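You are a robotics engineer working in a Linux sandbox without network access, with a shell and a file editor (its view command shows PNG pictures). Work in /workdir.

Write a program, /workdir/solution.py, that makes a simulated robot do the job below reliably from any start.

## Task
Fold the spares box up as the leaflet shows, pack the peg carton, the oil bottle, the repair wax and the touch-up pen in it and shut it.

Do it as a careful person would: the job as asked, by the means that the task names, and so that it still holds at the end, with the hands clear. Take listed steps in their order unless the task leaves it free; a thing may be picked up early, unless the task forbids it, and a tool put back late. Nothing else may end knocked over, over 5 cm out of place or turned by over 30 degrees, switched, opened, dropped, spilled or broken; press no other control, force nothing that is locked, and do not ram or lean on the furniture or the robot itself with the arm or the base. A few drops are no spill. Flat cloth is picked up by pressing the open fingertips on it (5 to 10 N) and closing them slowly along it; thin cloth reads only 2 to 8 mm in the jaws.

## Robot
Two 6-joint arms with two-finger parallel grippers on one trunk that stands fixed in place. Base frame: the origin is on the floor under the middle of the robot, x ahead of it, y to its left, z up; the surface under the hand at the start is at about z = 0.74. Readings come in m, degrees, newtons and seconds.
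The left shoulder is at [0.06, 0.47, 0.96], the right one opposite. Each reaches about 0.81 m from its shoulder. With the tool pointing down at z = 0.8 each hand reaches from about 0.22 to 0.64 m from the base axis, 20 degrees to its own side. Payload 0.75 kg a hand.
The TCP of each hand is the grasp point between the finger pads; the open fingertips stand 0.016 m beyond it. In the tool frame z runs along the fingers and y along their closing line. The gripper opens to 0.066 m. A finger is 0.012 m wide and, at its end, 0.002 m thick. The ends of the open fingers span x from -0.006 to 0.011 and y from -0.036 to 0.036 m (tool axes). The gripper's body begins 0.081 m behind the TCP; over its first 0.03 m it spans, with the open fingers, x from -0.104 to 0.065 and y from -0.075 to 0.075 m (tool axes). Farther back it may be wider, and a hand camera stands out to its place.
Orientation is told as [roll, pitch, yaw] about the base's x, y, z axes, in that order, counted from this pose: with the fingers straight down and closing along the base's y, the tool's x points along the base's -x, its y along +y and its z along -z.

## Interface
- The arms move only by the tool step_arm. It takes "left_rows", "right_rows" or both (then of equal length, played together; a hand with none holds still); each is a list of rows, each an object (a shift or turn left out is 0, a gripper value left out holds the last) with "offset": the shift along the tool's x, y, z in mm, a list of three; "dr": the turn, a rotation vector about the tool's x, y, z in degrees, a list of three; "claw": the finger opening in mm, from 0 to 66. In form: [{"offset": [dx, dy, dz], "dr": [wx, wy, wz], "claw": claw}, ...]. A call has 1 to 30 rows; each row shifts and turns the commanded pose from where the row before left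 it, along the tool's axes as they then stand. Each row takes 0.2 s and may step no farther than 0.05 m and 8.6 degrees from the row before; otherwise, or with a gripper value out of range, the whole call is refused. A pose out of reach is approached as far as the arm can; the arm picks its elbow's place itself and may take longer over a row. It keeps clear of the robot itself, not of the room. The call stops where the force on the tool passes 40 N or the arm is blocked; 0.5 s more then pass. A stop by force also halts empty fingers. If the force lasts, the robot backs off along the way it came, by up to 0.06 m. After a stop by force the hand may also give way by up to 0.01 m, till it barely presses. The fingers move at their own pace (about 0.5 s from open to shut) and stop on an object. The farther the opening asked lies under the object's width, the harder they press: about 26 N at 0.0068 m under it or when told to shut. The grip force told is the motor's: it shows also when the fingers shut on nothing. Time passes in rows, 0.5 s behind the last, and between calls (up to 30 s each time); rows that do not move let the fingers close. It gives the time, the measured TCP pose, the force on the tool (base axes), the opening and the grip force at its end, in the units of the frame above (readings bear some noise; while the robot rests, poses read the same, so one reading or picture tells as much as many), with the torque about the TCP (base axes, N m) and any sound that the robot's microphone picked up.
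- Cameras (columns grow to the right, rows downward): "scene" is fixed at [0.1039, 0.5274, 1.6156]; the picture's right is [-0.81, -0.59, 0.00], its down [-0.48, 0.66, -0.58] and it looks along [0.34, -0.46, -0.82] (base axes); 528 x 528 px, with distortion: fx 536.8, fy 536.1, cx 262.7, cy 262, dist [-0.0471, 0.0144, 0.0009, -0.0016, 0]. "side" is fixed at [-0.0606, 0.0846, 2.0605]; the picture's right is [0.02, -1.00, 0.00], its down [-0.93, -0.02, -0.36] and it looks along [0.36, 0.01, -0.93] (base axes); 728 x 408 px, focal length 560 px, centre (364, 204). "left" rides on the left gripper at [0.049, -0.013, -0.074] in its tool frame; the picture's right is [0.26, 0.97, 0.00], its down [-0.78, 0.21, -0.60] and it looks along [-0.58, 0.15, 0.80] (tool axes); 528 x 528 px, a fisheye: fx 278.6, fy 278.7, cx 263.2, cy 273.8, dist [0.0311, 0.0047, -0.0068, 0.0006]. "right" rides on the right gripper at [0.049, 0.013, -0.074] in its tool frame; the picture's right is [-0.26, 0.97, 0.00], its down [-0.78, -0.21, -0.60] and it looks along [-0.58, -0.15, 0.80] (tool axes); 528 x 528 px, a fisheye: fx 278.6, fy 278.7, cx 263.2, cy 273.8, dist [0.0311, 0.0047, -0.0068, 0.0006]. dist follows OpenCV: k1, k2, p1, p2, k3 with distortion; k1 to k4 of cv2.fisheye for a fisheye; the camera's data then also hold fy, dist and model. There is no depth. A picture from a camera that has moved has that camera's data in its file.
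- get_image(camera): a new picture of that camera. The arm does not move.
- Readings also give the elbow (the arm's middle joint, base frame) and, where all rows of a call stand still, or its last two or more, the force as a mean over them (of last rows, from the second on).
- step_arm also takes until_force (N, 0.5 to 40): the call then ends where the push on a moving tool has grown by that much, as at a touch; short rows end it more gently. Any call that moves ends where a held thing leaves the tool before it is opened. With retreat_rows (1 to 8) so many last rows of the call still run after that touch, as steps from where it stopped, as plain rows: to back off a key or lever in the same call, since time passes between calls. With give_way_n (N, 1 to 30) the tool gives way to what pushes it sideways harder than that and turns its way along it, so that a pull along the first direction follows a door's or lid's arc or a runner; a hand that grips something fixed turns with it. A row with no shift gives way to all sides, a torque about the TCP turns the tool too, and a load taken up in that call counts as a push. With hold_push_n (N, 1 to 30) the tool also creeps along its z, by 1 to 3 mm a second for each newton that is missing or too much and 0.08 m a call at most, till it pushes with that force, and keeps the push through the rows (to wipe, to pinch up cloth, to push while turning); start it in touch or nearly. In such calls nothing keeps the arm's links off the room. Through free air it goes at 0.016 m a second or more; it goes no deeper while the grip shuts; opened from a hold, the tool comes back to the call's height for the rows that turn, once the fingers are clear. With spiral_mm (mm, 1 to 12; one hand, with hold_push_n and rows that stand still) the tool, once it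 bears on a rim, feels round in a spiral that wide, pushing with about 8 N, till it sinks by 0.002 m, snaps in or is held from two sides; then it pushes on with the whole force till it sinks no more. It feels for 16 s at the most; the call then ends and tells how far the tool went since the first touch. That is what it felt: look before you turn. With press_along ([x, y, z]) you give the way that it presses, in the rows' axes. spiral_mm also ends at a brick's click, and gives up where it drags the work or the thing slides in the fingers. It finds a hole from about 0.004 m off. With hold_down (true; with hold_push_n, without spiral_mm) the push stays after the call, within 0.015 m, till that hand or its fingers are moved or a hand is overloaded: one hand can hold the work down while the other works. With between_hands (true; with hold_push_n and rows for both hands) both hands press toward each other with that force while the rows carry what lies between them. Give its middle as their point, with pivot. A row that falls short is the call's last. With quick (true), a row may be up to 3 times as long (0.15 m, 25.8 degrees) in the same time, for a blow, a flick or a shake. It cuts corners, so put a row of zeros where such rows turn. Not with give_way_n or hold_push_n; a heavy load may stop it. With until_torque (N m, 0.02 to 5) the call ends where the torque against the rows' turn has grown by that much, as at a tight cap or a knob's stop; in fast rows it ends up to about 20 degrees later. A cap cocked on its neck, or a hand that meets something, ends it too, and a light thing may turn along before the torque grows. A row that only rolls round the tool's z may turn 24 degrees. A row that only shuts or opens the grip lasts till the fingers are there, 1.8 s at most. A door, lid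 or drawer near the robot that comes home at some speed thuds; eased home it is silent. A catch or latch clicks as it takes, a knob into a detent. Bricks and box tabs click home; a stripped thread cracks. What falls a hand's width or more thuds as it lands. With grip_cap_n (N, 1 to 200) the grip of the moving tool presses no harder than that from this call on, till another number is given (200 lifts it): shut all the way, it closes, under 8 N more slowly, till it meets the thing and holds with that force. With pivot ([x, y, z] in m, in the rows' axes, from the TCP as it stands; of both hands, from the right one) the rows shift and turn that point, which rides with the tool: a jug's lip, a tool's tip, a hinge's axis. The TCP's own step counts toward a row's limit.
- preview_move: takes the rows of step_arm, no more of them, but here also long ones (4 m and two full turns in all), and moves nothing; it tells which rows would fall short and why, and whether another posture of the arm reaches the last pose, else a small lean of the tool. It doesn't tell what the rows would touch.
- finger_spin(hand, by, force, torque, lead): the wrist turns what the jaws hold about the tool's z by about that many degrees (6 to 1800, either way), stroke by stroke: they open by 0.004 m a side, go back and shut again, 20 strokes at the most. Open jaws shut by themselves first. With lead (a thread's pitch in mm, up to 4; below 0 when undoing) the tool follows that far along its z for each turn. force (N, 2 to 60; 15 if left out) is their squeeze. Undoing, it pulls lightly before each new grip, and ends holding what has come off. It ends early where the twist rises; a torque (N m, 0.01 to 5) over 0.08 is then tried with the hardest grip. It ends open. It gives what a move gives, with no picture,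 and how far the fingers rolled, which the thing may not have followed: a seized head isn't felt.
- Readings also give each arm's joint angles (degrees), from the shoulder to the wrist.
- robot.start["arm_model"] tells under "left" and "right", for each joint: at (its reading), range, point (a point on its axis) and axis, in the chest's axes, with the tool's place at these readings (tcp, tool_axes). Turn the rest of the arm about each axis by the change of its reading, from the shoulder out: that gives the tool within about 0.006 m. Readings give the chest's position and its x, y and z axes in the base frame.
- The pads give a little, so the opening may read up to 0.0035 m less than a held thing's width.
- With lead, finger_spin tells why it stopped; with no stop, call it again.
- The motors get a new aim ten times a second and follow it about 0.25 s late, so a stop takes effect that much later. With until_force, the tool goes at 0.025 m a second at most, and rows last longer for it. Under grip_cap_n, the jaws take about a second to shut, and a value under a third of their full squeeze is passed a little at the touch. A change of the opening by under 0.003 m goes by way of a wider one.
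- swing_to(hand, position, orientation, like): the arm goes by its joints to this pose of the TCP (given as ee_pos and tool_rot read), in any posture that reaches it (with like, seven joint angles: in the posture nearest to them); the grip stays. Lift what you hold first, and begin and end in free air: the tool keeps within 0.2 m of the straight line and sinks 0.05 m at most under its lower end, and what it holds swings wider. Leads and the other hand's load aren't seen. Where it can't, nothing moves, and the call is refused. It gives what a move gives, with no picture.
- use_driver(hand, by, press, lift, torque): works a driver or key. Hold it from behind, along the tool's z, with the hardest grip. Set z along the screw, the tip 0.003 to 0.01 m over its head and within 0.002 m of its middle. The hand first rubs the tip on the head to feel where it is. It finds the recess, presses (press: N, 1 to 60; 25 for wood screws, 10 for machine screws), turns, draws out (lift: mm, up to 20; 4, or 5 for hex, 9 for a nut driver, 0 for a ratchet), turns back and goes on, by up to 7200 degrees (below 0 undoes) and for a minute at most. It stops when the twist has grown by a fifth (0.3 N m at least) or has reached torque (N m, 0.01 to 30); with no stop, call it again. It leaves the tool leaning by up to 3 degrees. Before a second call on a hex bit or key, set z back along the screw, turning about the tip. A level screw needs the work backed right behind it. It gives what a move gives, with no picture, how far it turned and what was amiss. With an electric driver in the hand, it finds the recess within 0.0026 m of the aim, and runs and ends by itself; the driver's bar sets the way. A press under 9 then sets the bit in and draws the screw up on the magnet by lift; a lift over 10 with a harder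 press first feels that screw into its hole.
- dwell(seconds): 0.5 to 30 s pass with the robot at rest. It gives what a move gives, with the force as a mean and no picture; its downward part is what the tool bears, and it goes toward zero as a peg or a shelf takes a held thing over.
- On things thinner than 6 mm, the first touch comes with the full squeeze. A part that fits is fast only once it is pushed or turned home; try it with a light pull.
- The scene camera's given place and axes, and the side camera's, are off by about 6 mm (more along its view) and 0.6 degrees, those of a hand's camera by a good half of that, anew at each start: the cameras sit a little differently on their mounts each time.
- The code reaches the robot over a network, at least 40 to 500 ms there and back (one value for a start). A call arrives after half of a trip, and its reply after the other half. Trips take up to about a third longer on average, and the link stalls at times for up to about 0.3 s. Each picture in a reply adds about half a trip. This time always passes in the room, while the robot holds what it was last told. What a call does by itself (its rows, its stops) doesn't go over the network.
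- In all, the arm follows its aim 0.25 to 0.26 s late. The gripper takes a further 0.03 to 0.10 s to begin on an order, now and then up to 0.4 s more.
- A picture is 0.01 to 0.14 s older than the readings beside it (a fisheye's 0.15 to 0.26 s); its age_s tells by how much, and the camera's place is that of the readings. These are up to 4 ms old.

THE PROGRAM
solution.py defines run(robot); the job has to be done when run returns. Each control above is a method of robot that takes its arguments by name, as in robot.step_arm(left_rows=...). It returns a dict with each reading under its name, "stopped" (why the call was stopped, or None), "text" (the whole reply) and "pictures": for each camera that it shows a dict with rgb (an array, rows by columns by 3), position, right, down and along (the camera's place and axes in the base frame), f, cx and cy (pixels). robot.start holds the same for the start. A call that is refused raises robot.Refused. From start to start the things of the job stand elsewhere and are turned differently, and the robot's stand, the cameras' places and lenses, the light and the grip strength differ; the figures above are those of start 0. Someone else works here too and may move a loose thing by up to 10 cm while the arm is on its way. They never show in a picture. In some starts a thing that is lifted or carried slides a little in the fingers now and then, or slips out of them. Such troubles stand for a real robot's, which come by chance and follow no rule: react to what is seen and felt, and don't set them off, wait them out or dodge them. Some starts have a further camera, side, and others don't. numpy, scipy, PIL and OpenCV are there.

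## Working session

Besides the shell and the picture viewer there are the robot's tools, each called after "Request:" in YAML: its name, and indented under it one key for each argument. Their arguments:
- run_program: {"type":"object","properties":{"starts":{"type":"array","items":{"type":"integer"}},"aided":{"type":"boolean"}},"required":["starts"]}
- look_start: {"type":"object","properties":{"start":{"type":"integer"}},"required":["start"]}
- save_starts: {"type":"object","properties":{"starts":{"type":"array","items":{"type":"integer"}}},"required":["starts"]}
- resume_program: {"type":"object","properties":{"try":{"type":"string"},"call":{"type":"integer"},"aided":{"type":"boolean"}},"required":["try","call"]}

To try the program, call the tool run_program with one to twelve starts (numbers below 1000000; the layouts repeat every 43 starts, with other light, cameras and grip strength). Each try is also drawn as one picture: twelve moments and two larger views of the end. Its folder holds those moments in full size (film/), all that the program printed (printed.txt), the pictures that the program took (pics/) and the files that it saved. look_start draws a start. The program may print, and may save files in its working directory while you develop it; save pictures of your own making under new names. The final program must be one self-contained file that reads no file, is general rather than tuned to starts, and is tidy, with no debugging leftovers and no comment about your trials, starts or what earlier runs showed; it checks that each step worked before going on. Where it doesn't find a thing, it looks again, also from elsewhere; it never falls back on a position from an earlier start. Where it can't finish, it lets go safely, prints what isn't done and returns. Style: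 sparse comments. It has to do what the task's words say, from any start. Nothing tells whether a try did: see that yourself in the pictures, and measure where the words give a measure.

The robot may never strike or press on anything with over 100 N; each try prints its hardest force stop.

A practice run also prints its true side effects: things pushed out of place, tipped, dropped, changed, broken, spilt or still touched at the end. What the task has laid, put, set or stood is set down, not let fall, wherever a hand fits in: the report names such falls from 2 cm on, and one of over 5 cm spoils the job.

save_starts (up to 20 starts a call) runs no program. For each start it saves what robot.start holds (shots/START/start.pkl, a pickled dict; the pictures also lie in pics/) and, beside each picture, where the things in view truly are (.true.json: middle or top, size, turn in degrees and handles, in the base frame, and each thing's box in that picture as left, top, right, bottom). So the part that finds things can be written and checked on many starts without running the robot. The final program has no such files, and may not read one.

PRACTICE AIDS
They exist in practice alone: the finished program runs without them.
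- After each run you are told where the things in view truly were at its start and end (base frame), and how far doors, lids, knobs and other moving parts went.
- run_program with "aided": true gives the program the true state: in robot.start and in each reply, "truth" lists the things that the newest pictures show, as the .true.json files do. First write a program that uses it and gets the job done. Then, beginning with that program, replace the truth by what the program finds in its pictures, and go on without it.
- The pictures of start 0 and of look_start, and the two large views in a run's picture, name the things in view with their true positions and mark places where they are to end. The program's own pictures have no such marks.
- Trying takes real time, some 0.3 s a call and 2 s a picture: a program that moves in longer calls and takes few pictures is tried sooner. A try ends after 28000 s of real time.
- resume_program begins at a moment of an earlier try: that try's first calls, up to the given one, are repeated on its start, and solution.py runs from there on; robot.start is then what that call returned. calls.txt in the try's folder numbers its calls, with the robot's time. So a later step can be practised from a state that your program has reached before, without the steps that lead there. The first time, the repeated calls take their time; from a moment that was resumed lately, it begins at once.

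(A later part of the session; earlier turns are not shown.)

Request:
run_program:
  starts: [0,4,9,12,19,8]
  aided: true

```text
start 0: the program ran to its end; ended at 663 s after 327 calls; force stops 1, the hardest at 40 N; side effects: none; picture: runs/050_start0/film.png
truly, at the start (base frame, m): spares box middle [0.433, 0.044, 0.741], turned 166.0 degrees; peg carton middle [0.334, 0.289, 0.753], turned -97.0 degrees; spares box inside top [0.433, 0.042, 0.743], turned 166.0 degrees; oil bottle middle [0.425, 0.281, 0.753], turned -155.0 degrees; repair wax middle [0.241, 0.292, 0.751], turned -103.0 degrees; touch-up pen middle [0.543, 0.294, 0.748], turned 3.0 degrees; screw-in leg middle [0.35, 0.462, 0.789], turned -90.0 degrees; screw-in leg middle [0.35, 0.375, 0.789], turned -90.0 degrees; spares box right back ear middle [0.297, -0.025, 0.741], turned to 0.0 degrees (shut 90.0, open 0.0); spares box right side middle [0.321, 0.072, 0.741], turned to 0.0 degrees (shut 90.0, open 0.0); screw-in leg middle [0.26, 0.462, 0.789], turned -90.0 degrees; screw-in leg middle [0.26, 0.375, 0.789], turned -90.0 degrees; spares box right lid wing middle [0.283, -0.124, 0.741], turned to 0.0 degrees (shut 90.0, open 0.0); spares box back wall middle [0.409, -0.054, 0.741], turned to -0.0 degrees (shut 90.0, open 0.0); orange locking pin middle [0.44, 0.465, 0.759], turned -90.0 degrees; orange locking pin middle [0.44, 0.415, 0.759], turned -90.0 degrees
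truly, at the end (base frame, m): spares box middle [0.387, -0.121, 0.741], turned -179.0 degrees; peg carton middle [0.334, 0.289, 0.753], turned -97.0 degrees; spares box inside top [0.387, -0.122, 0.743], turned -179.0 degrees; oil bottle middle [0.425, 0.281, 0.753], turned -155.0 degrees; repair wax middle [0.241, 0.292, 0.751], turned -103.0 degrees; touch-up pen middle [0.543, 0.294, 0.748], turned 3.0 degrees; spares box inner wall middle [0.385, -0.028, 0.796], turned to 68.9 degrees (shut 90.0, open 0.0); spares box wall top middle [0.385, -0.01, 0.779], turned to 31.2 degrees (shut 90.0, open 0.0); spares box right back ear middle [0.321, -0.199, 0.767], turned to 81.8 degrees (shut 90.0, open 0.0); spares box right front ear middle [0.321, -0.047, 0.768], turned to 87.3 degrees (shut 90.0, open 0.0); spares box front wall middle [0.385, -0.027, 0.759], turned to 45.6 degrees (shut 90.0, open 0.0); spares box right lid wing middle [0.285, -0.322, 0.742], turned to 1.1 degrees (shut 90.0, open 0.0); spares box lid middle [0.39, -0.317, 0.741], turned to -0.0 degrees (shut 90.0, open 0.0); spares box back wall middle [0.388, -0.221, 0.741], turned to 0.0 degrees (shut 90.0, open 0.0); spares box left back ear middle [0.455, -0.199, 0.767], turned to 76.7 degrees (shut 90.0, open 0.0); spares box left front ear middle [0.449, -0.043, 0.768], turned to 82.8 degrees (shut 90.0, open 0.0)
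truly, parts that move: spares box right back ear turns from 90 (shut) to 0 (open) degrees: 0 at the start, -19 to 143.3 on the way, 81.8 at the end; spares box right side turns from 90 (shut) to 0 (open) degrees: 0 at the start, 0 to 142.7 on the way, 85.5 at the end; spares box right lid wing turns from 90 (shut) to 0 (open) degrees: 0 at the start, 0 to 1.4 on the way, 1.1 at the end; spares box back wall turns from 90 (shut) to 0 (open) degrees: -0 at the start, -1.4 to 8.3 on the way, 0 at the end; spares box lid flap turns from 90 (shut) to 0 (open) degrees: 0 at the start, 0 to 0.2 on the way, 0.1 at the end; spares box lid turns from 90 (shut) to 0 (open) degrees: 0 at the start, -0.4 to 0 on the way, -0 at the end; spares box left lid wing turns from 90 (shut) to 0 (open) degrees: 0 at the start, 0 to 1.4 on the way, 1.1 at the end; spares box left back ear turns from 90 (shut) to 0 (open) degrees: 0 at the start, -24.6 to 133.8 on the way, 76.7 at the end
fold_ear: the hands have no room side by side
roll_front: stopped in row 8 (left hand): the force on the tool passed its limit at 40 N (the readings are from after the stop); the commanded pose is now the measured one
Stopped: the box is not to be seen. Not done: fold front, fold back, fold lid, pack spares, shut lid

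start 4: the program ran to its end; ended at 956 s after 515 calls; force stops 0; side effects: none; picture: runs/050_start4/film.png
truly, at the start (base frame, m): spares box middle [0.444, -0.164, 0.741], turned 166.0 degrees; peg carton middle [0.346, 0.128, 0.753], turned -77.0 degrees; spares box inside top [0.444, -0.166, 0.743], turned 166.0 degrees; oil bottle middle [0.484, 0.097, 0.753], turned -141.0 degrees; repair wax middle [0.294, 0.034, 0.751], turned -177.0 degrees; touch-up pen middle [0.588, 0.195, 0.748], turned -2.0 degrees; screw-in leg middle [0.31, 0.225, 0.789], turned -90.0 degrees; screw-in leg middle [0.4, 0.225, 0.789], turned -90.0 degrees; screw-in leg middle [0.31, 0.312, 0.789], turned -90.0 degrees; screw-in leg middle [0.4, 0.312, 0.789], turned -90.0 degrees; spares box right side middle [0.332, -0.136, 0.741], turned to 0.0 degrees (shut 90.0, open 0.0); spares box right back ear middle [0.307, -0.233, 0.741], turned to 0.0 degrees (shut 90.0, open 0.0); spares box back wall middle [0.419, -0.262, 0.741], turned to -0.0 degrees (shut 90.0, open 0.0); spares box right front ear middle [0.357, -0.037, 0.741], turned to -0.0 degrees (shut 90.0, open 0.0); spares box front wall middle [0.469, -0.067, 0.741], turned to -0.0 degrees (shut 90.0, open 0.0); spares box right lid wing middle [0.293, -0.332, 0.741], turned to 0.0 degrees (shut 90.0, open 0.0)
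truly, at the end (base frame, m): spares box middle [0.384, -0.084, 0.742], turned -180.0 degrees; peg carton middle [0.348, 0.118, 0.753], turned -77.0 degrees; spares box inside top [0.384, -0.086, 0.743], turned -180.0 degrees; oil bottle middle [0.484, 0.097, 0.753], turned -141.0 degrees; repair wax middle [0.286, 0.094, 0.751], turned -137.0 degrees; touch-up pen middle [0.588, 0.195, 0.748], turned -2.0 degrees; spares box inner wall middle [0.384, 0.038, 0.781], turned to 60.8 degrees (shut 90.0, open 0.0); spares box right back ear middle [0.316, -0.162, 0.768], turned to 79.5 degrees (shut 90.0, open 0.0); spares box right front ear middle [0.316, 0.0, 0.769], turned to 68.4 degrees (shut 90.0, open 0.0); screw-in leg middle [0.31, 0.225, 0.789], turned -90.0 degrees; spares box wall top middle [0.384, 0.042, 0.756], turned to 28.3 degrees (shut 90.0, open 0.0); spares box right lid wing middle [0.279, -0.284, 0.742], turned to 1.0 degrees (shut 90.0, open 0.0); spares box lid middle [0.385, -0.28, 0.742], turned to -0.0 degrees (shut 90.0, open 0.0); screw-in leg middle [0.4, 0.225, 0.789], turned -90.0 degrees; spares box front wall middle [0.384, 0.016, 0.748], turned to 14.7 degrees (shut 90.0, open 0.0); spares box back wall middle [0.384, -0.185, 0.742], turned to 0.0 degrees (shut 90.0, open 0.0)
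truly, parts that move: spares box right side turns from 90 (shut) to 0 (open) degrees: 0 at the start, 0 to 144.5 on the way, 83.1 at the end; spares box right back ear turns from 90 (shut) to 0 (open) degrees: 0 at the start, -23.4 to 139.7 on the way, 79.5 at the end; spares box back wall turns from 90 (shut) to 0 (open) degrees: -0 at the start, -1.3 to 8.2 on the way, 0 at the end; spares box right front ear turns from 90 (shut) to 0 (open) degrees: -0 at the start, -23.4 to 149.1 on the way, 68.4 at the end; spares box front wall turns from 90 (shut) to 0 (open) degrees: -0 at the start, -0.1 to 91.9 on the way, 14.7 at the end; spares box right lid wing turns from 90 (shut) to 0 (open) degrees: 0 at the start, 0 to 1.4 on the way, 1 at the end; spares box lid turns from 90 (shut) to 0 (open) degrees: 0 at the start, -0.3 to 0.2 on the way, -0 at the end; spares box wall top turns from 90 (shut) to 0 (open) degrees: -0 at the start, -0.2 to 69.3 on the way, 28.3 at the end
fold_ear: the hands have no room side by side
roll_front: a pose is out of reach
roll_front: the inner wall did not come home
Stopped: the tabs did not click home. Not done: fold front, fold back, fold lid, pack spares, shut lid

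start 9: the program ran to its end; ended at 637 s after 338 calls; force stops 1, the hardest at 40 N; side effects: none; picture: runs/050_start9/film.png
truly, at the start (base frame, m): spares box middle [0.433, -0.134, 0.741], turned -162.0 degrees; peg carton middle [0.593, 0.231, 0.753], turned -137.0 degrees; spares box inside top [0.434, -0.136, 0.743], turned -162.0 degrees; oil bottle middle [0.59, 0.153, 0.753], turned 8.0 degrees; repair wax middle [0.497, 0.138, 0.751], turned 89.0 degrees; touch-up pen middle [0.554, 0.05, 0.748], turned 93.0 degrees; screw-in leg middle [0.36, 0.275, 0.789], turned -90.0 degrees; screw-in leg middle [0.45, 0.275, 0.789], turned -90.0 degrees; screw-in leg middle [0.36, 0.362, 0.789], turned -90.0 degrees; screw-in leg middle [0.45, 0.362, 0.789], turned -90.0 degrees; spares box right front ear middle [0.292, -0.072, 0.741], turned to -0.0 degrees (shut 90.0, open 0.0); spares box right side middle [0.324, -0.17, 0.741], turned to 0.0 degrees (shut 90.0, open 0.0); spares box front wall middle [0.402, -0.038, 0.741], turned to -0.0 degrees (shut 90.0, open 0.0); orange locking pin middle [0.54, 0.315, 0.759], turned -90.0 degrees; spares box wall top middle [0.394, -0.012, 0.741], turned to -0.0 degrees (shut 90.0, open 0.0); spares box inner wall middle [0.385, 0.013, 0.741], turned to 0.0 degrees (shut 90.0, open 0.0)
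truly, at the end (base frame, m): spares box middle [0.383, -0.127, 0.742], turned -178.0 degrees; peg carton middle [0.593, 0.231, 0.753], turned -137.0 degrees; spares box inside top [0.383, -0.128, 0.743], turned -178.0 degrees; oil bottle middle [0.59, 0.153, 0.753], turned 8.0 degrees; repair wax middle [0.497, 0.138, 0.751], turned 89.0 degrees; touch-up pen middle [0.557, 0.051, 0.748], turned 98.0 degrees; spares box right back ear middle [0.321, -0.206, 0.767], turned to 81.8 degrees (shut 90.0, open 0.0); spares box inner wall middle [0.376, 0.027, 0.754], turned to 0.2 degrees (shut 90.0, open 0.0); spares box right front ear middle [0.317, -0.057, 0.767], turned to 90.8 degrees (shut 90.0, open 0.0); spares box wall top middle [0.378, 0.001, 0.749], turned to 1.3 degrees (shut 90.0, open 0.0); spares box right lid wing middle [0.287, -0.33, 0.742], turned to 1.1 degrees (shut 90.0, open 0.0); spares box lid middle [0.392, -0.323, 0.742], turned to 0.0 degrees (shut 90.0, open 0.0); spares box front wall middle [0.379, -0.026, 0.745], turned to 8.6 degrees (shut 90.0, open 0.0); spares box back wall middle [0.387, -0.227, 0.742], turned to -0.1 degrees (shut 90.0, open 0.0); spares box left back ear middle [0.454, -0.205, 0.768], turned to 73.3 degrees (shut 90.0, open 0.0); spares box left front ear middle [0.446, -0.041, 0.768], turned to 69.9 degrees (shut 90.0, open 0.0)
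truly, parts that move: spares box right front ear turns from 90 (shut) to 0 (open) degrees: -0 at the start, -27.5 to 158.1 on the way, 90.8 at the end; spares box right side turns from 90 (shut) to 0 (open) degrees: 0 at the start, 0 to 146 on the way, 87.3 at the end; spares box front wall turns from 90 (shut) to 0 (open) degrees: -0 at the start, -0.1 to 19.1 on the way, 8.6 at the end; spares box wall top turns from 90 (shut) to 0 (open) degrees: -0 at the start, -0.2 to 1.6 on the way, 1.3 at the end; spares box inner wall turns from 90 (shut) to 0 (open) degrees: 0 at the start, 0 to 0.2 on the way, 0.2 at the end; spares box right back ear turns from 90 (shut) to 0 (open) degrees: 0 at the start, -27.5 to 142.7 on the way, 81.8 at the end; spares box right lid wing turns from 90 (shut) to 0 (open) degrees: 0 at the start, 0 to 1.4 on the way, 1.1 at the end; spares box back wall turns from 90 (shut) to 0 (open) degrees: -0 at the start, -1.4 to 7.5 on the way, -0.1 at the end
fold_ear: stopped in row 7 (left hand): the force on the tool passed its limit at 40 N (the readings are from after the stop); the commanded pose is now the measured one
fold_ear: the hands have no room side by side
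Stopped: the front stands at only 9 degrees. Not done: fold front, fold back, fold lid, pack spares, shut lid

start 12: the program ran to its end; ended at 1278 s after 630 calls; force stops 1, the hardest at 40 N; side effects: none; picture: runs/050_start12/film.png
truly, at the start (base frame, m): spares box middle [0.37, -0.139, 0.741], turned -161.0 degrees; peg carton middle [0.444, 0.083, 0.753], turned -122.0 degrees; spares box inside top [0.37, -0.14, 0.743], turned -161.0 degrees; oil bottle middle [0.561, 0.191, 0.753], turned 31.0 degrees; repair wax middle [0.316, 0.145, 0.751], turned -102.0 degrees; touch-up pen middle [0.586, 0.049, 0.748], turned 70.0 degrees; screw-in leg middle [0.4, 0.225, 0.789], turned -90.0 degrees; screw-in leg middle [0.31, 0.225, 0.789], turned -90.0 degrees; screw-in leg middle [0.4, 0.312, 0.789], turned -90.0 degrees; screw-in leg middle [0.31, 0.312, 0.789], turned -90.0 degrees; orange locking pin middle [0.49, 0.265, 0.759], turned -90.0 degrees; orange locking pin middle [0.49, 0.315, 0.759], turned -90.0 degrees; orange locking pin middle [0.54, 0.265, 0.759], turned -90.0 degrees; orange locking pin middle [0.54, 0.315, 0.759], turned -90.0 degrees; spares box right front ear middle [0.227, -0.08, 0.741], turned to -0.0 degrees (shut 90.0, open 0.0); spares box front wall middle [0.337, -0.044, 0.741], turned to -0.0 degrees (shut 90.0, open 0.0)
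truly, at the end (base frame, m): spares box middle [0.394, -0.079, 0.741], turned -163.0 degrees; peg carton middle [0.385, -0.06, 0.756], turned -75.0 degrees; spares box inside top [0.394, -0.081, 0.743], turned -163.0 degrees; oil bottle middle [0.35, -0.098, 0.756], turned -73.0 degrees; repair wax middle [0.414, -0.125, 0.754], turned 112.0 degrees; touch-up pen middle [0.443, -0.072, 0.751], turned 110.0 degrees; spares box wall top middle [0.372, -0.009, 0.79], turned to 84.6 degrees (shut 90.0, open 0.0); spares box right back ear middle [0.353, -0.168, 0.766], turned to 91.4 degrees (shut 90.0, open 0.0); spares box back wall middle [0.416, -0.154, 0.766], turned to 87.7 degrees (shut 90.0, open 0.0); spares box front wall middle [0.371, -0.006, 0.766], turned to 89.4 degrees (shut 90.0, open 0.0); screw-in leg middle [0.31, 0.225, 0.789], turned -90.0 degrees; spares box inner wall middle [0.373, -0.013, 0.767], turned to 94.5 degrees (shut 90.0, open 0.0); spares box lid flap middle [0.375, -0.017, 0.765], turned to 85.7 degrees (shut 90.0, open 0.0); spares box lid middle [0.396, -0.086, 0.787], turned to 94.1 degrees (shut 90.0, open 0.0); spares box left back ear middle [0.477, -0.13, 0.766], turned to 91.4 degrees (shut 90.0, open 0.0); screw-in leg middle [0.4, 0.225, 0.789], turned -90.0 degrees
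truly, parts that move: spares box right front ear turns from 90 (shut) to 0 (open) degrees: -0 at the start, -27.9 to 154.9 on the way, 89.6 at the end; spares box front wall turns from 90 (shut) to 0 (open) degrees: -0 at the start, -0.1 to 91 on the way, 89.4 at the end; spares box right back ear turns from 90 (shut) to 0 (open) degrees: 0 at the start, -27.9 to 172 on the way, 91.4 at the end; spares box back wall turns from 90 (shut) to 0 (open) degrees: -0 at the start, -1.3 to 90.9 on the way, 87.7 at the end; spares box right side turns from 90 (shut) to 0 (open) degrees: 0 at the start, 0 to 146.6 on the way, 89.7 at the end; spares box right lid wing turns from 90 (shut) to 0 (open) degrees: 0 at the start, 0 to 161.7 on the way, 93.2 at the end; spares box lid turns from 90 (shut) to 0 (open) degrees: 0 at the start, -3.9 to 94.5 on the way, 94.1 at the end; spares box wall top turns from 90 (shut) to 0 (open) degrees: -0 at the start, -0.2 to 87.4 on the way, 84.6 at the end
fold_ear: stopped in row 7 (left hand): the force on the tool passed its limit at 40 N (the readings are from after the stop); the commanded pose is now the measured one
The box is folded, packed and shut.

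start 19: the program ran to its end; ended at 614 s after 303 calls; force stops 0; side effects: none; picture: runs/050_start19/film.png
truly, at the start (base frame, m): spares box middle [0.446, -0.139, 0.741], turned 179.0 degrees; peg carton middle [0.244, 0.018, 0.753], turned 65.0 degrees; spares box inside top [0.446, -0.141, 0.743], turned 179.0 degrees; oil bottle middle [0.371, 0.121, 0.753], turned -119.0 degrees; repair wax middle [0.522, 0.178, 0.751], turned 8.0 degrees; touch-up pen middle [0.519, 0.094, 0.748], turned -33.0 degrees; screw-in leg middle [0.35, 0.225, 0.789], turned -90.0 degrees; screw-in leg middle [0.26, 0.225, 0.789], turned -90.0 degrees; screw-in leg middle [0.35, 0.312, 0.789], turned -90.0 degrees; spares box back wall middle [0.444, -0.24, 0.741], turned to -0.0 degrees (shut 90.0, open 0.0); spares box right back ear middle [0.328, -0.237, 0.741], turned to 0.0 degrees (shut 90.0, open 0.0); orange locking pin middle [0.44, 0.265, 0.759], turned -90.0 degrees; spares box right side middle [0.33, -0.137, 0.741], turned to 0.0 degrees (shut 90.0, open 0.0); screw-in leg middle [0.26, 0.312, 0.789], turned -90.0 degrees; orange locking pin middle [0.49, 0.265, 0.759], turned -90.0 degrees; orange locking pin middle [0.44, 0.315, 0.759], turned -90.0 degrees
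truly, at the end (base frame, m): spares box middle [0.406, -0.132, 0.742], turned 178.0 degrees; peg carton middle [0.253, 0.087, 0.753], turned 45.0 degrees; spares box inside top [0.406, -0.134, 0.743], turned 178.0 degrees; oil bottle middle [0.371, 0.121, 0.753], turned -119.0 degrees; repair wax middle [0.522, 0.178, 0.751], turned 8.0 degrees; touch-up pen middle [0.519, 0.094, 0.748], turned -33.0 degrees; spares box right back ear middle [0.329, -0.208, 0.773], turned to 80.8 degrees (shut 90.0, open 0.0); spares box right front ear middle [0.336, -0.055, 0.774], turned to 86.6 degrees (shut 90.0, open 0.0); spares box inner wall middle [0.41, 0.022, 0.754], turned to 0.3 degrees (shut 90.0, open 0.0); spares box wall top middle [0.409, -0.005, 0.749], turned to 1.4 degrees (shut 90.0, open 0.0); spares box right lid wing middle [0.295, -0.329, 0.742], turned to 1.1 degrees (shut 90.0, open 0.0); spares box lid middle [0.4, -0.329, 0.741], turned to 0.1 degrees (shut 90.0, open 0.0); spares box front wall middle [0.408, -0.032, 0.745], turned to 8.8 degrees (shut 90.0, open 0.0); spares box back wall middle [0.403, -0.233, 0.742], turned to -0.1 degrees (shut 90.0, open 0.0); spares box left front ear middle [0.474, -0.054, 0.768], turned to 75.2 degrees (shut 90.0, open 0.0); spares box left back ear middle [0.471, -0.215, 0.768], turned to 73.7 degrees (shut 90.0, open 0.0)
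truly, parts that move: spares box back wall turns from 90 (shut) to 0 (open) degrees: -0 at the start, -1.3 to 7.8 on the way, -0.1 at the end; spares box right back ear turns from 90 (shut) to 0 (open) degrees: 0 at the start, -22.7 to 141 on the way, 80.8 at the end; spares box right side turns from 90 (shut) to 0 (open) degrees: 0 at the start, 0 to 144.2 on the way, 71.4 at the end; spares box right lid wing turns from 90 (shut) to 0 (open) degrees: 0 at the start, 0 to 1.4 on the way, 1.1 at the end; spares box right front ear turns from 90 (shut) to 0 (open) degrees: -0 at the start, -22.8 to 151.1 on the way, 86.6 at the end; spares box front wall turns from 90 (shut) to 0 (open) degrees: -0 at the start, -0.1 to 21.1 on the way, 8.8 at the end; spares box wall top turns from 90 (shut) to 0 (open) degrees: -0 at the start, -0 to 1.6 on the way, 1.4 at the end; spares box inner wall turns from 90 (shut) to 0 (open) degrees: 0 at the start, 0 to 0.3 on the way, 0.3 at the end
Stopped: the front stands at only 9 degrees. Not done: fold front, fold back, fold lid, pack spares, shut lid

start 8: the program ran to its end; ended at 643 s after 383 calls; force stops 2, the hardest at 44 N; side effects: none; picture: runs/050_start8/film.png
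truly, at the start (base frame, m): spares box middle [0.438, -0.075, 0.741], turned 154.0 degrees; peg carton middle [0.307, 0.094, 0.753], turned 171.0 degrees; spares box inside top [0.437, -0.077, 0.743], turned 154.0 degrees; oil bottle middle [0.481, 0.217, 0.753], turned -36.0 degrees; repair wax middle [0.359, 0.215, 0.751], turned -85.0 degrees; touch-up pen middle [0.572, 0.211, 0.748], turned -91.0 degrees; screw-in leg middle [0.4, 0.325, 0.789], turned -90.0 degrees; screw-in leg middle [0.31, 0.325, 0.789], turned -90.0 degrees; screw-in leg middle [0.4, 0.412, 0.789], turned -90.0 degrees; screw-in leg middle [0.31, 0.412, 0.789], turned -90.0 degrees; orange locking pin middle [0.49, 0.365, 0.759], turned -90.0 degrees; spares box right side middle [0.334, -0.025, 0.741], turned to 0.0 degrees (shut 90.0, open 0.0); spares box right back ear middle [0.291, -0.116, 0.741], turned to 0.0 degrees (shut 90.0, open 0.0); orange locking pin middle [0.49, 0.415, 0.759], turned -90.0 degrees; orange locking pin middle [0.54, 0.365, 0.759], turned -90.0 degrees; spares box back wall middle [0.395, -0.166, 0.741], turned to -0.0 degrees (shut 90.0, open 0.0)
truly, at the end (base frame, m): spares box middle [0.399, -0.137, 0.741], turned 176.0 degrees; peg carton middle [0.307, 0.094, 0.753], turned 171.0 degrees; spares box inside top [0.399, -0.139, 0.743], turned 176.0 degrees; oil bottle middle [0.481, 0.217, 0.753], turned -36.0 degrees; repair wax middle [0.359, 0.215, 0.751], turned -85.0 degrees; touch-up pen middle [0.572, 0.211, 0.748], turned -91.0 degrees; spares box inner wall middle [0.406, -0.04, 0.794], turned to 66.9 degrees (shut 90.0, open 0.0); spares box wall top middle [0.407, -0.023, 0.775], turned to 31.4 degrees (shut 90.0, open 0.0); spares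 box right back ear middle [0.327, -0.211, 0.767], turned to 79.8 degrees (shut 90.0, open 0.0); spares box right front ear middle [0.34, -0.059, 0.768], turned to 88.9 degrees (shut 90.0, open 0.0); spares box front wall middle [0.406, -0.042, 0.757], turned to 39.6 degrees (shut 90.0, open 0.0); spares box lid middle [0.386, -0.333, 0.742], turned to -0.0 degrees (shut 90.0, open 0.0); spares box right lid wing middle [0.281, -0.329, 0.742], turned to 1.1 degrees (shut 90.0, open 0.0); spares box back wall middle [0.392, -0.238, 0.742], turned to 0.0 degrees (shut 90.0, open 0.0); spares box left back ear middle [0.462, -0.222, 0.768], turned to 75.4 degrees (shut 90.0, open 0.0); spares box left front ear middle [0.47, -0.063, 0.769], turned to 78.6 degrees (shut 90.0, open 0.0)
truly, parts that move: spares box right side turns from 90 (shut) to 0 (open) degrees: 0 at the start, 0 to 142.9 on the way, 85.7 at the end; spares box right back ear turns from 90 (shut) to 0 (open) degrees: 0 at the start, -19.2 to 140.7 on the way, 79.8 at the end; spares box back wall turns from 90 (shut) to 0 (open) degrees: -0 at the start, -1.3 to 7.9 on the way, 0 at the end; spares box lid turns from 90 (shut) to 0 (open) degrees: 0 at the start, -0.2 to 0.6 on the way, -0 at the end; spares box lid flap turns from 90 (shut) to 0 (open) degrees: 0 at the start, 0 to 0.1 on the way, 0.1 at the end; spares box right lid wing turns from 90 (shut) to 0 (open) degrees: 0 at the start, 0 to 1.4 on the way, 1.1 at the end; spares box front wall turns from 90 (shut) to 0 (open) degrees: -0 at the start, -0.1 to 92 on the way, 39.6 at the end; spares box right front ear turns from 90 (shut) to 0 (open) degrees: -0 at the start, -19.3 to 154.1 on the way, 88.9 at the end
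fold_ear: the hands have no room side by side
roll_front: stopped in row 12 (left hand): the force on the tool passed its limit at 40 N (the readings are from after the stop); the commanded pose is now the measured one
roll_front: stopped in row 7 (left hand): the force on the tool passed its limit at 44 N (the readings are from after the stop); the commanded pose is now the measured one
Stopped: the box is not to be seen. Not done: fold front, fold back, fold lid, pack spares, shut lid
```

```bash
cd /workdir; cat > dev/show.sh <<'E'
# sh dev/show.sh RUN START [from-pattern]
awk '/^    #/{sub(/^ +/," ");sub(/ p[0-9]+/,"");printf "%s",$0;next} /^  STOP/{next} /^  PREVIEW/{printf " PV";next} /^  PRINT/{printf " !%s",substr($0,9,52);next} /^==/{next} {printf "\n%s",$0}' /workdir/runs/$1_start$2/dev.txt | sed -n "/${3:-.}/,\$p" | cut -c1-210; echo
E
for s in 0 4 8 9 19; do echo "### $s"; sh dev/show.sh 050 $s "^ease_front" | grep -v ^END; done
```

```text
### 0
ease_front #277 t564 B386,-132,1 d-0.5,1.5,0.2 a0.64 front10/9 fs88/87? nfe85/88 nbe86/82
roll_front !roll_front: stopped in row 8 (left hand): the force  #297 t619 B388,-121,1 d0.1,1.9,-0.1 a0.49 front90/51 rim90/31 inner90/69 ffe90/84 ns90/88? nfe90/88 nbe81/82
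lock_front 0 #309 t638 B388,-121,1 d0.1,1.9,-0.1 a0.44 LOOKFAIL front90/46 #316 t646 B388,-121,1 d0.1,1.9,-0.1 a0.44 LOOKFAIL #323 t654 B388,-121,1 d0.1,1.9,-0.1 a0.44 LOOKFAIL !Stopped: the box is not to be se

### 4
ease_front #360 t661 B386,-136,1 d0.3,0.9,0.2 a0.77 front9/8 fs86/84? nfe83/85
ease_front #378 t692 B388,-135,2 d0.2,0.9,-0.0 a0.78 front10/9 fs86/84?
roll_front #398 t743 B391,-129,2 d1.6,1.4,-0.2 a0.67 front90/50 rim90/37 inner90/62 fs90/88? ffe90/82 fbe69/73 ns90/88? nfe90/86 nbe77/80
lock_front 0 #410 t758 B390,-130,2 d1.2,0.2,-0.1 a0.62 front90/45 fs90/83?
roll_front !roll_front: a pose is out of reach #431 t813 B392,-140,0 d1.4,-0.7,0.3 a0.61 front90/38 ffe90/76
lock_front -40 #443 t830 B385,-106,-3 d3.5,0.6,-0.3 a0.56 front90/34 ns90/83? nfe90/75
lock_front 40 #455 t847 B385,-97,-1 d2.2,0.1,0.3 a0.56 front90/20 rim90/34 inner90/58 fs90/80? ffe90/58
lock_front 0 #467 t865 B384,-97,-1 d1.3,0.9,0.5 a0.57 inner90/55
roll_front !roll_front: the inner wall did not come home #484 t901 B384,-97,-1 d0.8,0.9,0.5 a0.67 front17/18 rim45/35 inner50/59
lock_front -40
  SHORT 486 [[49.9, 36.7, 0.0, 75.5, -76.0, 0.3, 43.2]] #499 t932 B383,-90,-1 d0.7,0.3,0.6 a0.66 rim41/33 inner49/56 nfe90/68
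lock_front 40 #511 t950 B383,-90,-1 d0.6,1.0,0.6 a0.67 front14/15 rim39/28 inner51/61 fbe65/72 !Stopped: the tabs did not click home. Not done: fold

### 8
ease_front #308 t500 B386,-135,-1 d-0.2,0.5,-0.0 a0.70 front10/9 fs86/85?
roll_front !roll_front: stopped in row 12 (left hand): the force #329 t551 B393,-131,-3 d1.5,-0.8,-0.9 a0.52 front90/51 rim90/31 inner90/67 fs90/88? ffe90/83 ns90/88? nbe78/80
lock_front 0 #341 t565 B394,-132,-3 d2.1,-1.0,-1.1 a0.50 front90/47 fs90/84?
roll_front !roll_front: stopped in row 7 (left hand): the force  #365 t624 B395,-126,-3 d-0.2,10.6,0.8 a0.26 LOOKFAIL front90/40 ffe90/79 #372 t630 B395,-126,-3 d-0.2,10.6,0.8 a0.26 LOOKFAIL #379 t636 B395,-126

### 9
ease_front #298 t554 B384,-131,1 d-0.5,0.2,-0.4 a0.66 front9/8 fs87/85? nbe79/82
ease_front #316 t588 B383,-129,2 d-0.7,0.6,0.3 a0.65 front10/9 fs87/85?
ease_front #334 t625 B382,-128,2 d-0.5,0.6,0.5 a0.64 front9/9 fs87/85? nfe90/91 !Stopped: the front stands at only 9 degrees. Not don

### 19
ease_front #263 t540 B406,-134,-2 d0.4,0.5,0.6 a0.75 front10/9 fs86/84? ffe73/75 fbe71/74
ease_front #281 t573 B405,-132,-2 d0.5,-0.2,-0.2 a0.74 front9/9 fs86/84? nfe85/87
ease_front #299 t606 B404,-131,-2 d-0.3,-0.2,0.6 a0.74 front9/9 fs86/84? !Stopped: the front stands at only 9 degrees. Not don
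```

```bash
cd /workdir && for s in 0 4 8 12; do echo "## $s"; grep -m1 -A11 "^roll_front" runs/050_start$s/trace.txt | tail -8 | sed 's/|R.*|B/|B/' | cut -c1-100; done; grep -m1 -A8 "^ease_front" runs/050_start19/trace.txt | tail -5| cut -c1-150;  grep -E "^[0-9]+ " runs/024*/printed.txt | cut -c1-170 | head -12; sh dev/show.sh 050 12
```

```text
## 0
#285 t588 L-3,192,43 aim-4,190,46 w0.0 F0,-1,-1|B386,-132,1,0 
#286 t595 L-5,75,57 aim-8,71,59 w44.5 F-4,10,14|B389,-136,-1,0 
#287 t600 L-13,68,30 aim-10,79,14 w18.7 F-6,7,20|B389,-136,-1,0 
#288 t604 L-13,73,22 aim-10,79,14 w8.2 F-7,9,17|B389,-136,-1,0 
#289 t606 L-10,72,6 aim-10,72,6 w19.9 F0,-2,1|B389,-137,-1,0 
#290 t609 L-12,61,76 aim-10,60,75 w30.8 F-1,1,0|B390,-124,0,9 
#292 t614 L-12,61,76 aim-11,60,75 w30.8 F0,0,-1|B391,-124,0,9 
#294 t619 L-13,144,126 aim-13,142,125 w65.9 F-1,0,0|B388,-123,1,0 
## 4
#386 t712 L-3,191,44 aim-3,191,46 w0.0 F0,-1,-1|B387,-137,2,0 
#387 t719 L-11,73,58 aim-7,72,59 w44.4 F-5,11,12|B390,-141,0,0 
#388 t723 L-15,74,7 aim-7,77,14 w8.3 F2,-6,3|B388,-138,0,0 
#389 t727 L-11,73,6 aim-15,76,0 w29.5 F0,1,7|B388,-140,0,0 
#390 t730 L-12,63,67 aim-11,60,75 w30.8 F2,-1,-1|B390,-127,2,7 
#392 t734 L-11,63,68 aim-11,60,75 w30.8 F1,-2,-1|B390,-127,2,8 
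#394 t741 L-11,144,117 aim-12,146,125 w65.8 F3,-3,-1|B389,-131,2,0 
#395 t743 L-10,146,116 aim-12,146,125 w65.8 F3,-2,-1|B389,-131,2,0 
## 8
#316 t518 L-4,190,45 aim-4,190,46 w0.0 F1,0,-1|B386,-136,-1,0 
#317 t524 L-9,75,57 aim-7,71,59 w43.9 F-5,11,12|B388,-140,-3,0 
#318 t529 L-6,67,39 aim-8,79,14 w25.8 F-2,4,21|B388,-140,-3,0 
#319 t533 L-8,76,17 aim-8,79,14 w8.4 F2,-5,8|B388,-140,-3,0 
#320 t536 L-6,75,6 aim-5,75,7 w25.5 F-1,2,1|B388,-140,-3,0 
#321 t539 L-5,64,74 aim-4,62,75 w30.4 F2,-4,0|B389,-127,-1,10 
#323 t543 L-5,64,74 aim-4,62,75 w30.4 F0,-3,-1|B389,-127,-1,10 
#325 t550 L-19,145,126 aim-19,146,125 w65.9 F1,-2,-1|B392,-131,-2,0 
## 12
#317 t567 L1,188,46 aim0,189,45 w0.0 F1,0,0|B370,-123,-4,0 
#318 t574 L-12,66,58 aim-4,69,61 w45.8 F-3,5,5|B372,-126,-5,0 
#319 t578 L-16,73,7 aim-6,77,12 w8.6 F-4,3,4|B372,-126,-6,0 
#320 t582 L-15,74,2 aim-16,73,0 w29.9 F-2,4,2|B372,-126,-6,0 
#321 t584 L-15,74,70 aim-15,74,75 w30.1 F2,-2,0|B372,-126,-6,0 
#323 t589 L-15,154,123 aim-16,153,125 w66.0 F1,0,-1|B372,-126,-6,0 
#325 t596 L-16,154,123 aim-16,153,125 w66.0 F0,0,-1|B372,-126,-6,0 
lock_front 0
#253 t522 L4,106,4 aim0,104,6 w0.0 F4,-4,12|R97,-11,67 aim100,-12,68 w44.0 F-2,0,-1|B404,-136,-2,0 
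#254 t529 L3,102,4 aim-1,99,6 w0.0 F2,-4,13|R90,-1,56 aim91,-4,58 w2.0 F3,2,2|B407,-131,-1,18 
#255 t531 L2,106,4 aim-1,103,6 w0.0 F3,-3,13|R98,-13,27 aim99,-13,28 w44.0 F-1,-1,0|B405,-135,-2,2 
#256 t534 L5,108,72 aim2,106,75 w0.0 F-2,2,0|R96,-14,73 aim98,-13,75 w44.0 F-2,0,0|B405,-135,-2,0 
#258 t537 L-8,150,124 aim-10,149,125 w66.0 F2,-1,0|R97,-14,74 aim98,-13,75 w44.0 F-1,-1,0|B405,-135,-2,0 
251 down|L-2,106,7 F2,-3,10|R101,-15,25 F1,1,0|B401,-109,-6,1 nbe77 nfe76 ffe70 ns61 fs75 fbe69  
254 eased|L-8,167,116 F1,0,0|R106,-77,108 F1,0,0|B401,-109,-6,0 front8  
271 roll 0.0|L-4,168,40 F0,9,4|R0,-25,3 F0,-1,16|B403,-111,-7,0 front20 rim6 inner5  
274 roll 45.4|L-11,99,86 F0,1,1|R0,-26,3 F1,0,16|B403,-111,-7,0 nfe86 ffe87 front84 rim11 fs69  
276 roll 45.4|L-12,72,73 F1,3,2|R0,-26,3 F1,0,15|B403,-111,-7,0 nfe118 ffe127 front101 rim17 inner11 fs66  
278 roll 46.0|L-12,59,57 F0,0,12|R0,-26,3 F1,0,13|B403,-111,-7,0 nfe145 ffe144 front106 rim48 inner13 ns67  
280 roll 43.9|L-12,58,55 F-2,0,20|R0,-25,3 F3,0,13|B403,-112,-7,0 nfe148 ffe148 rim50 ns69 fs69  
282 roll 28.3|L-13,54,54 F-4,1,25|R0,-25,3 F2,0,12|B403,-112,-7,0 nfe151 ffe151 front104 rim57 ns72 fs72  
284 roll 21.7|L-13,51,54 F-5,4,22|R0,-25,3 F2,0,14|B403,-112,-7,0 rim60 inner11  
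286 roll 14.6|L-13,50,54 F-1,-4,18|R0,-25,3 F1,1,15|B403,-112,-7,0 nfe153 ffe153 front101 rim65 inner8 ns74 fs74  
288 roll 5.9|L-12,49,54 F0,-8,18|R0,-26,3 F2,0,14|B403,-111,-7,0 rim67  
289 squeeze 0.0|L-12,49,54 F-2,-2,15|R0,-26,3 F2,0,14|B403,-111,-7,0 nfe151 ffe151 front99 rim70 inner6  
  box 370,-134,20 off [-0.   4.6  1. ] table 228,-532 err 1,0,0,0,2,0 2,0,0,-2,-1,-1 peg-3,4 oil-7,6 rep-4,3 tou-6,4 #61
bring 398,-140,0 #76 t121 B398,-140,6 d0.6,-0.1,-0.2 a0.75
bring 398,-140,0 #94 t146 B401,-141,2 d0.8,-0.0,-0.0 a0.75
ease_side -1 #113 t185 B402,-142,2 d-0.3,0.7,0.1 a0.73 fs0/1? ns11/13?
ease_side 1 #131 t217 B401,-141,2 d1.1,-0.2,-0.4 a0.72 fs10/10? ns16/18?
fold_side 1 #150 t264 B401,-142,1 d1.2,-0.7,-0.7 a0.72 fs86/85? ffe0/-5 fbe0/-5
fold_side -1 #169 t317 B402,-140,1 d-0.0,1.2,-0.6 a0.66 ns87/88? nfe0/-13 nbe0/-13
fold_ear -1 -1 #188 t349 B404,-142,1 d0.6,-0.2,-0.6 a0.71 ns77/78? nbe83/83
fold_ear -1 1 !fold_ear: stopped in row 7 (left hand): the force on #205 t371 B408,-148,3 d0.6,0.7,-0.3 a0.73 ns71/71? nfe-13/-13
fold_ear -1 1 #224 t402 B408,-148,3 d0.6,0.4,-0.3 a0.76 ns72/71? nfe90/89
fold_ear 1 -1 #243 t435 B407,-148,3 d1.0,-0.3,-0.3 a0.75 fs78/76? fbe76/74
fold_ear 1 1 #262 t469 B407,-147,3 d1.0,0.1,-0.2 a0.77 fs79/78? ffe72/74 fbe73/74
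ease_front #280 t498 B408,-147,3 d0.9,-0.3,-0.7 a0.75 front10/9 fs87/85? nfe87/88
ease_front #298 t527 B408,-146,3 d0.9,0.4,-0.5 a0.74 front10/10 fs87/85? fbe77/74
shift -1 370,-125,-5 #309 t543 B370,-124,-4 d0.0,0.1,-0.5 a0.68 fbe71/74 ns89/88? nbe80/82
roll_front #328 t596 B372,-127,-6 d0.3,-0.9,0.3 a0.69 front90/90 rim90/80 inner90/100 fs90/89? ffe90/90 fbe73/74 nfe90/90
lock_front 0 #340 t610 B372,-127,-6 d0.1,-0.8,0.3 a0.70 rim90/87 inner90/92
bring 370,-100,-3 #351 t633 B369,-103,-2 d-0.5,-0.2,0.4 a0.74 fs90/92?
pinch_ear 1 -1 #370 t672 B369,-103,-2 d-0.6,-0.4,0.1 a0.73 fbe99/99 nbe76/82
pinch_ear -1 -1 #389 t710 B370,-110,-2 d-0.6,-0.4,-0.2 a0.73 nbe97/101
raise_back #405 t756 B371,-111,-2 d-0.5,-0.2,0.1 a0.68 rim90/84 inner90/95 back38/39
bend far wing #427 t821 B371,-111,-2 d-0.3,-0.4,0.2 a0.66 fw78/77
wring far wing #446 t868 B373,-119,-1 d-0.3,-1.1,0.1 a0.68 fw93/94 nbe100/100
bring 390,-80,18 #457 t884 B389,-79,18 d-0.8,0.1,0.1 a0.69
bend near wing #479 t946 B386,-65,19 d-1.1,-0.4,0.2 a0.69 fw96/94 nbe96/100? nw79/77
wring near wing #500 t1001 B384,-66,19 d-1.1,-0.4,-0.2 a0.75 nw91/94
bend flap #520 t1054 B387,-71,19 d-1.2,-0.9,-0.0 a0.76 back25/41? flap73/77 nw93/93
pack repair wax #547 t1108 B387,-72,19 d-1.4,-1.3,0.1 a0.68 back25/25 nbe98/99
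      rep7,-48/6,-50,14,4
pack peg carton #565 t1147 B387,-71,19 d-1.1,-0.1,0.0 a0.73 fbe96/98?
      peg9,20/7,21,16,1 rep7,-48/6,-49,14,4
pack oil bottle #583 t1184 B386,-72,19 d-0.6,-0.3,0.0 a0.73
      peg9,20/10,21,16,1 oil-47,-9/-47,-6,16,0 rep7,-48/6,-49,14,4
pack touch-up pen #601 t1222 B390,-69,18 d-1.0,-0.7,0.0 a0.74 fs90/89?
      peg9,20/-3,20,16,-2 oil-47,-9/-48,-5,16,0 rep7,-48/6,-50,14,4 tou49,-6/49,-8,11,3
shut #626 t1265 B394,-74,18 d-0.3,-0.0,0.1 a0.69 back89/88 lid90/94 flap53/86 fbe98/91 fw90/94? nbe99/91
      peg9,20/-3,21,16,-2 oil-47,-9/-48,-5,16,0 rep7,-48/6,-50,14,5 tou49,-6/49,-8,11,3 !The box is folded, packed and shut.
END t1278 cpu136 nfe90 front89 nbe91 back88 ns90 nw93 lid94 rim85 ffe90 inner94 fs90 fbe91 fw94 flap86
```

```bash
cd /workdir; ls; wc -l src/*
```

```text
dev
pics
runs
shots
solution.py
src
start0
v
   69 src/a_base.py
  144 src/b_box.py
  147 src/c_arm.py
  155 src/d_rig.py
  158 src/e_picture.py
  228 src/f_eyes.py
  116 src/g_hands.py
  305 src/h_steps.py
  149 src/i_pack.py
  180 src/j_job.py
 1651 total
```

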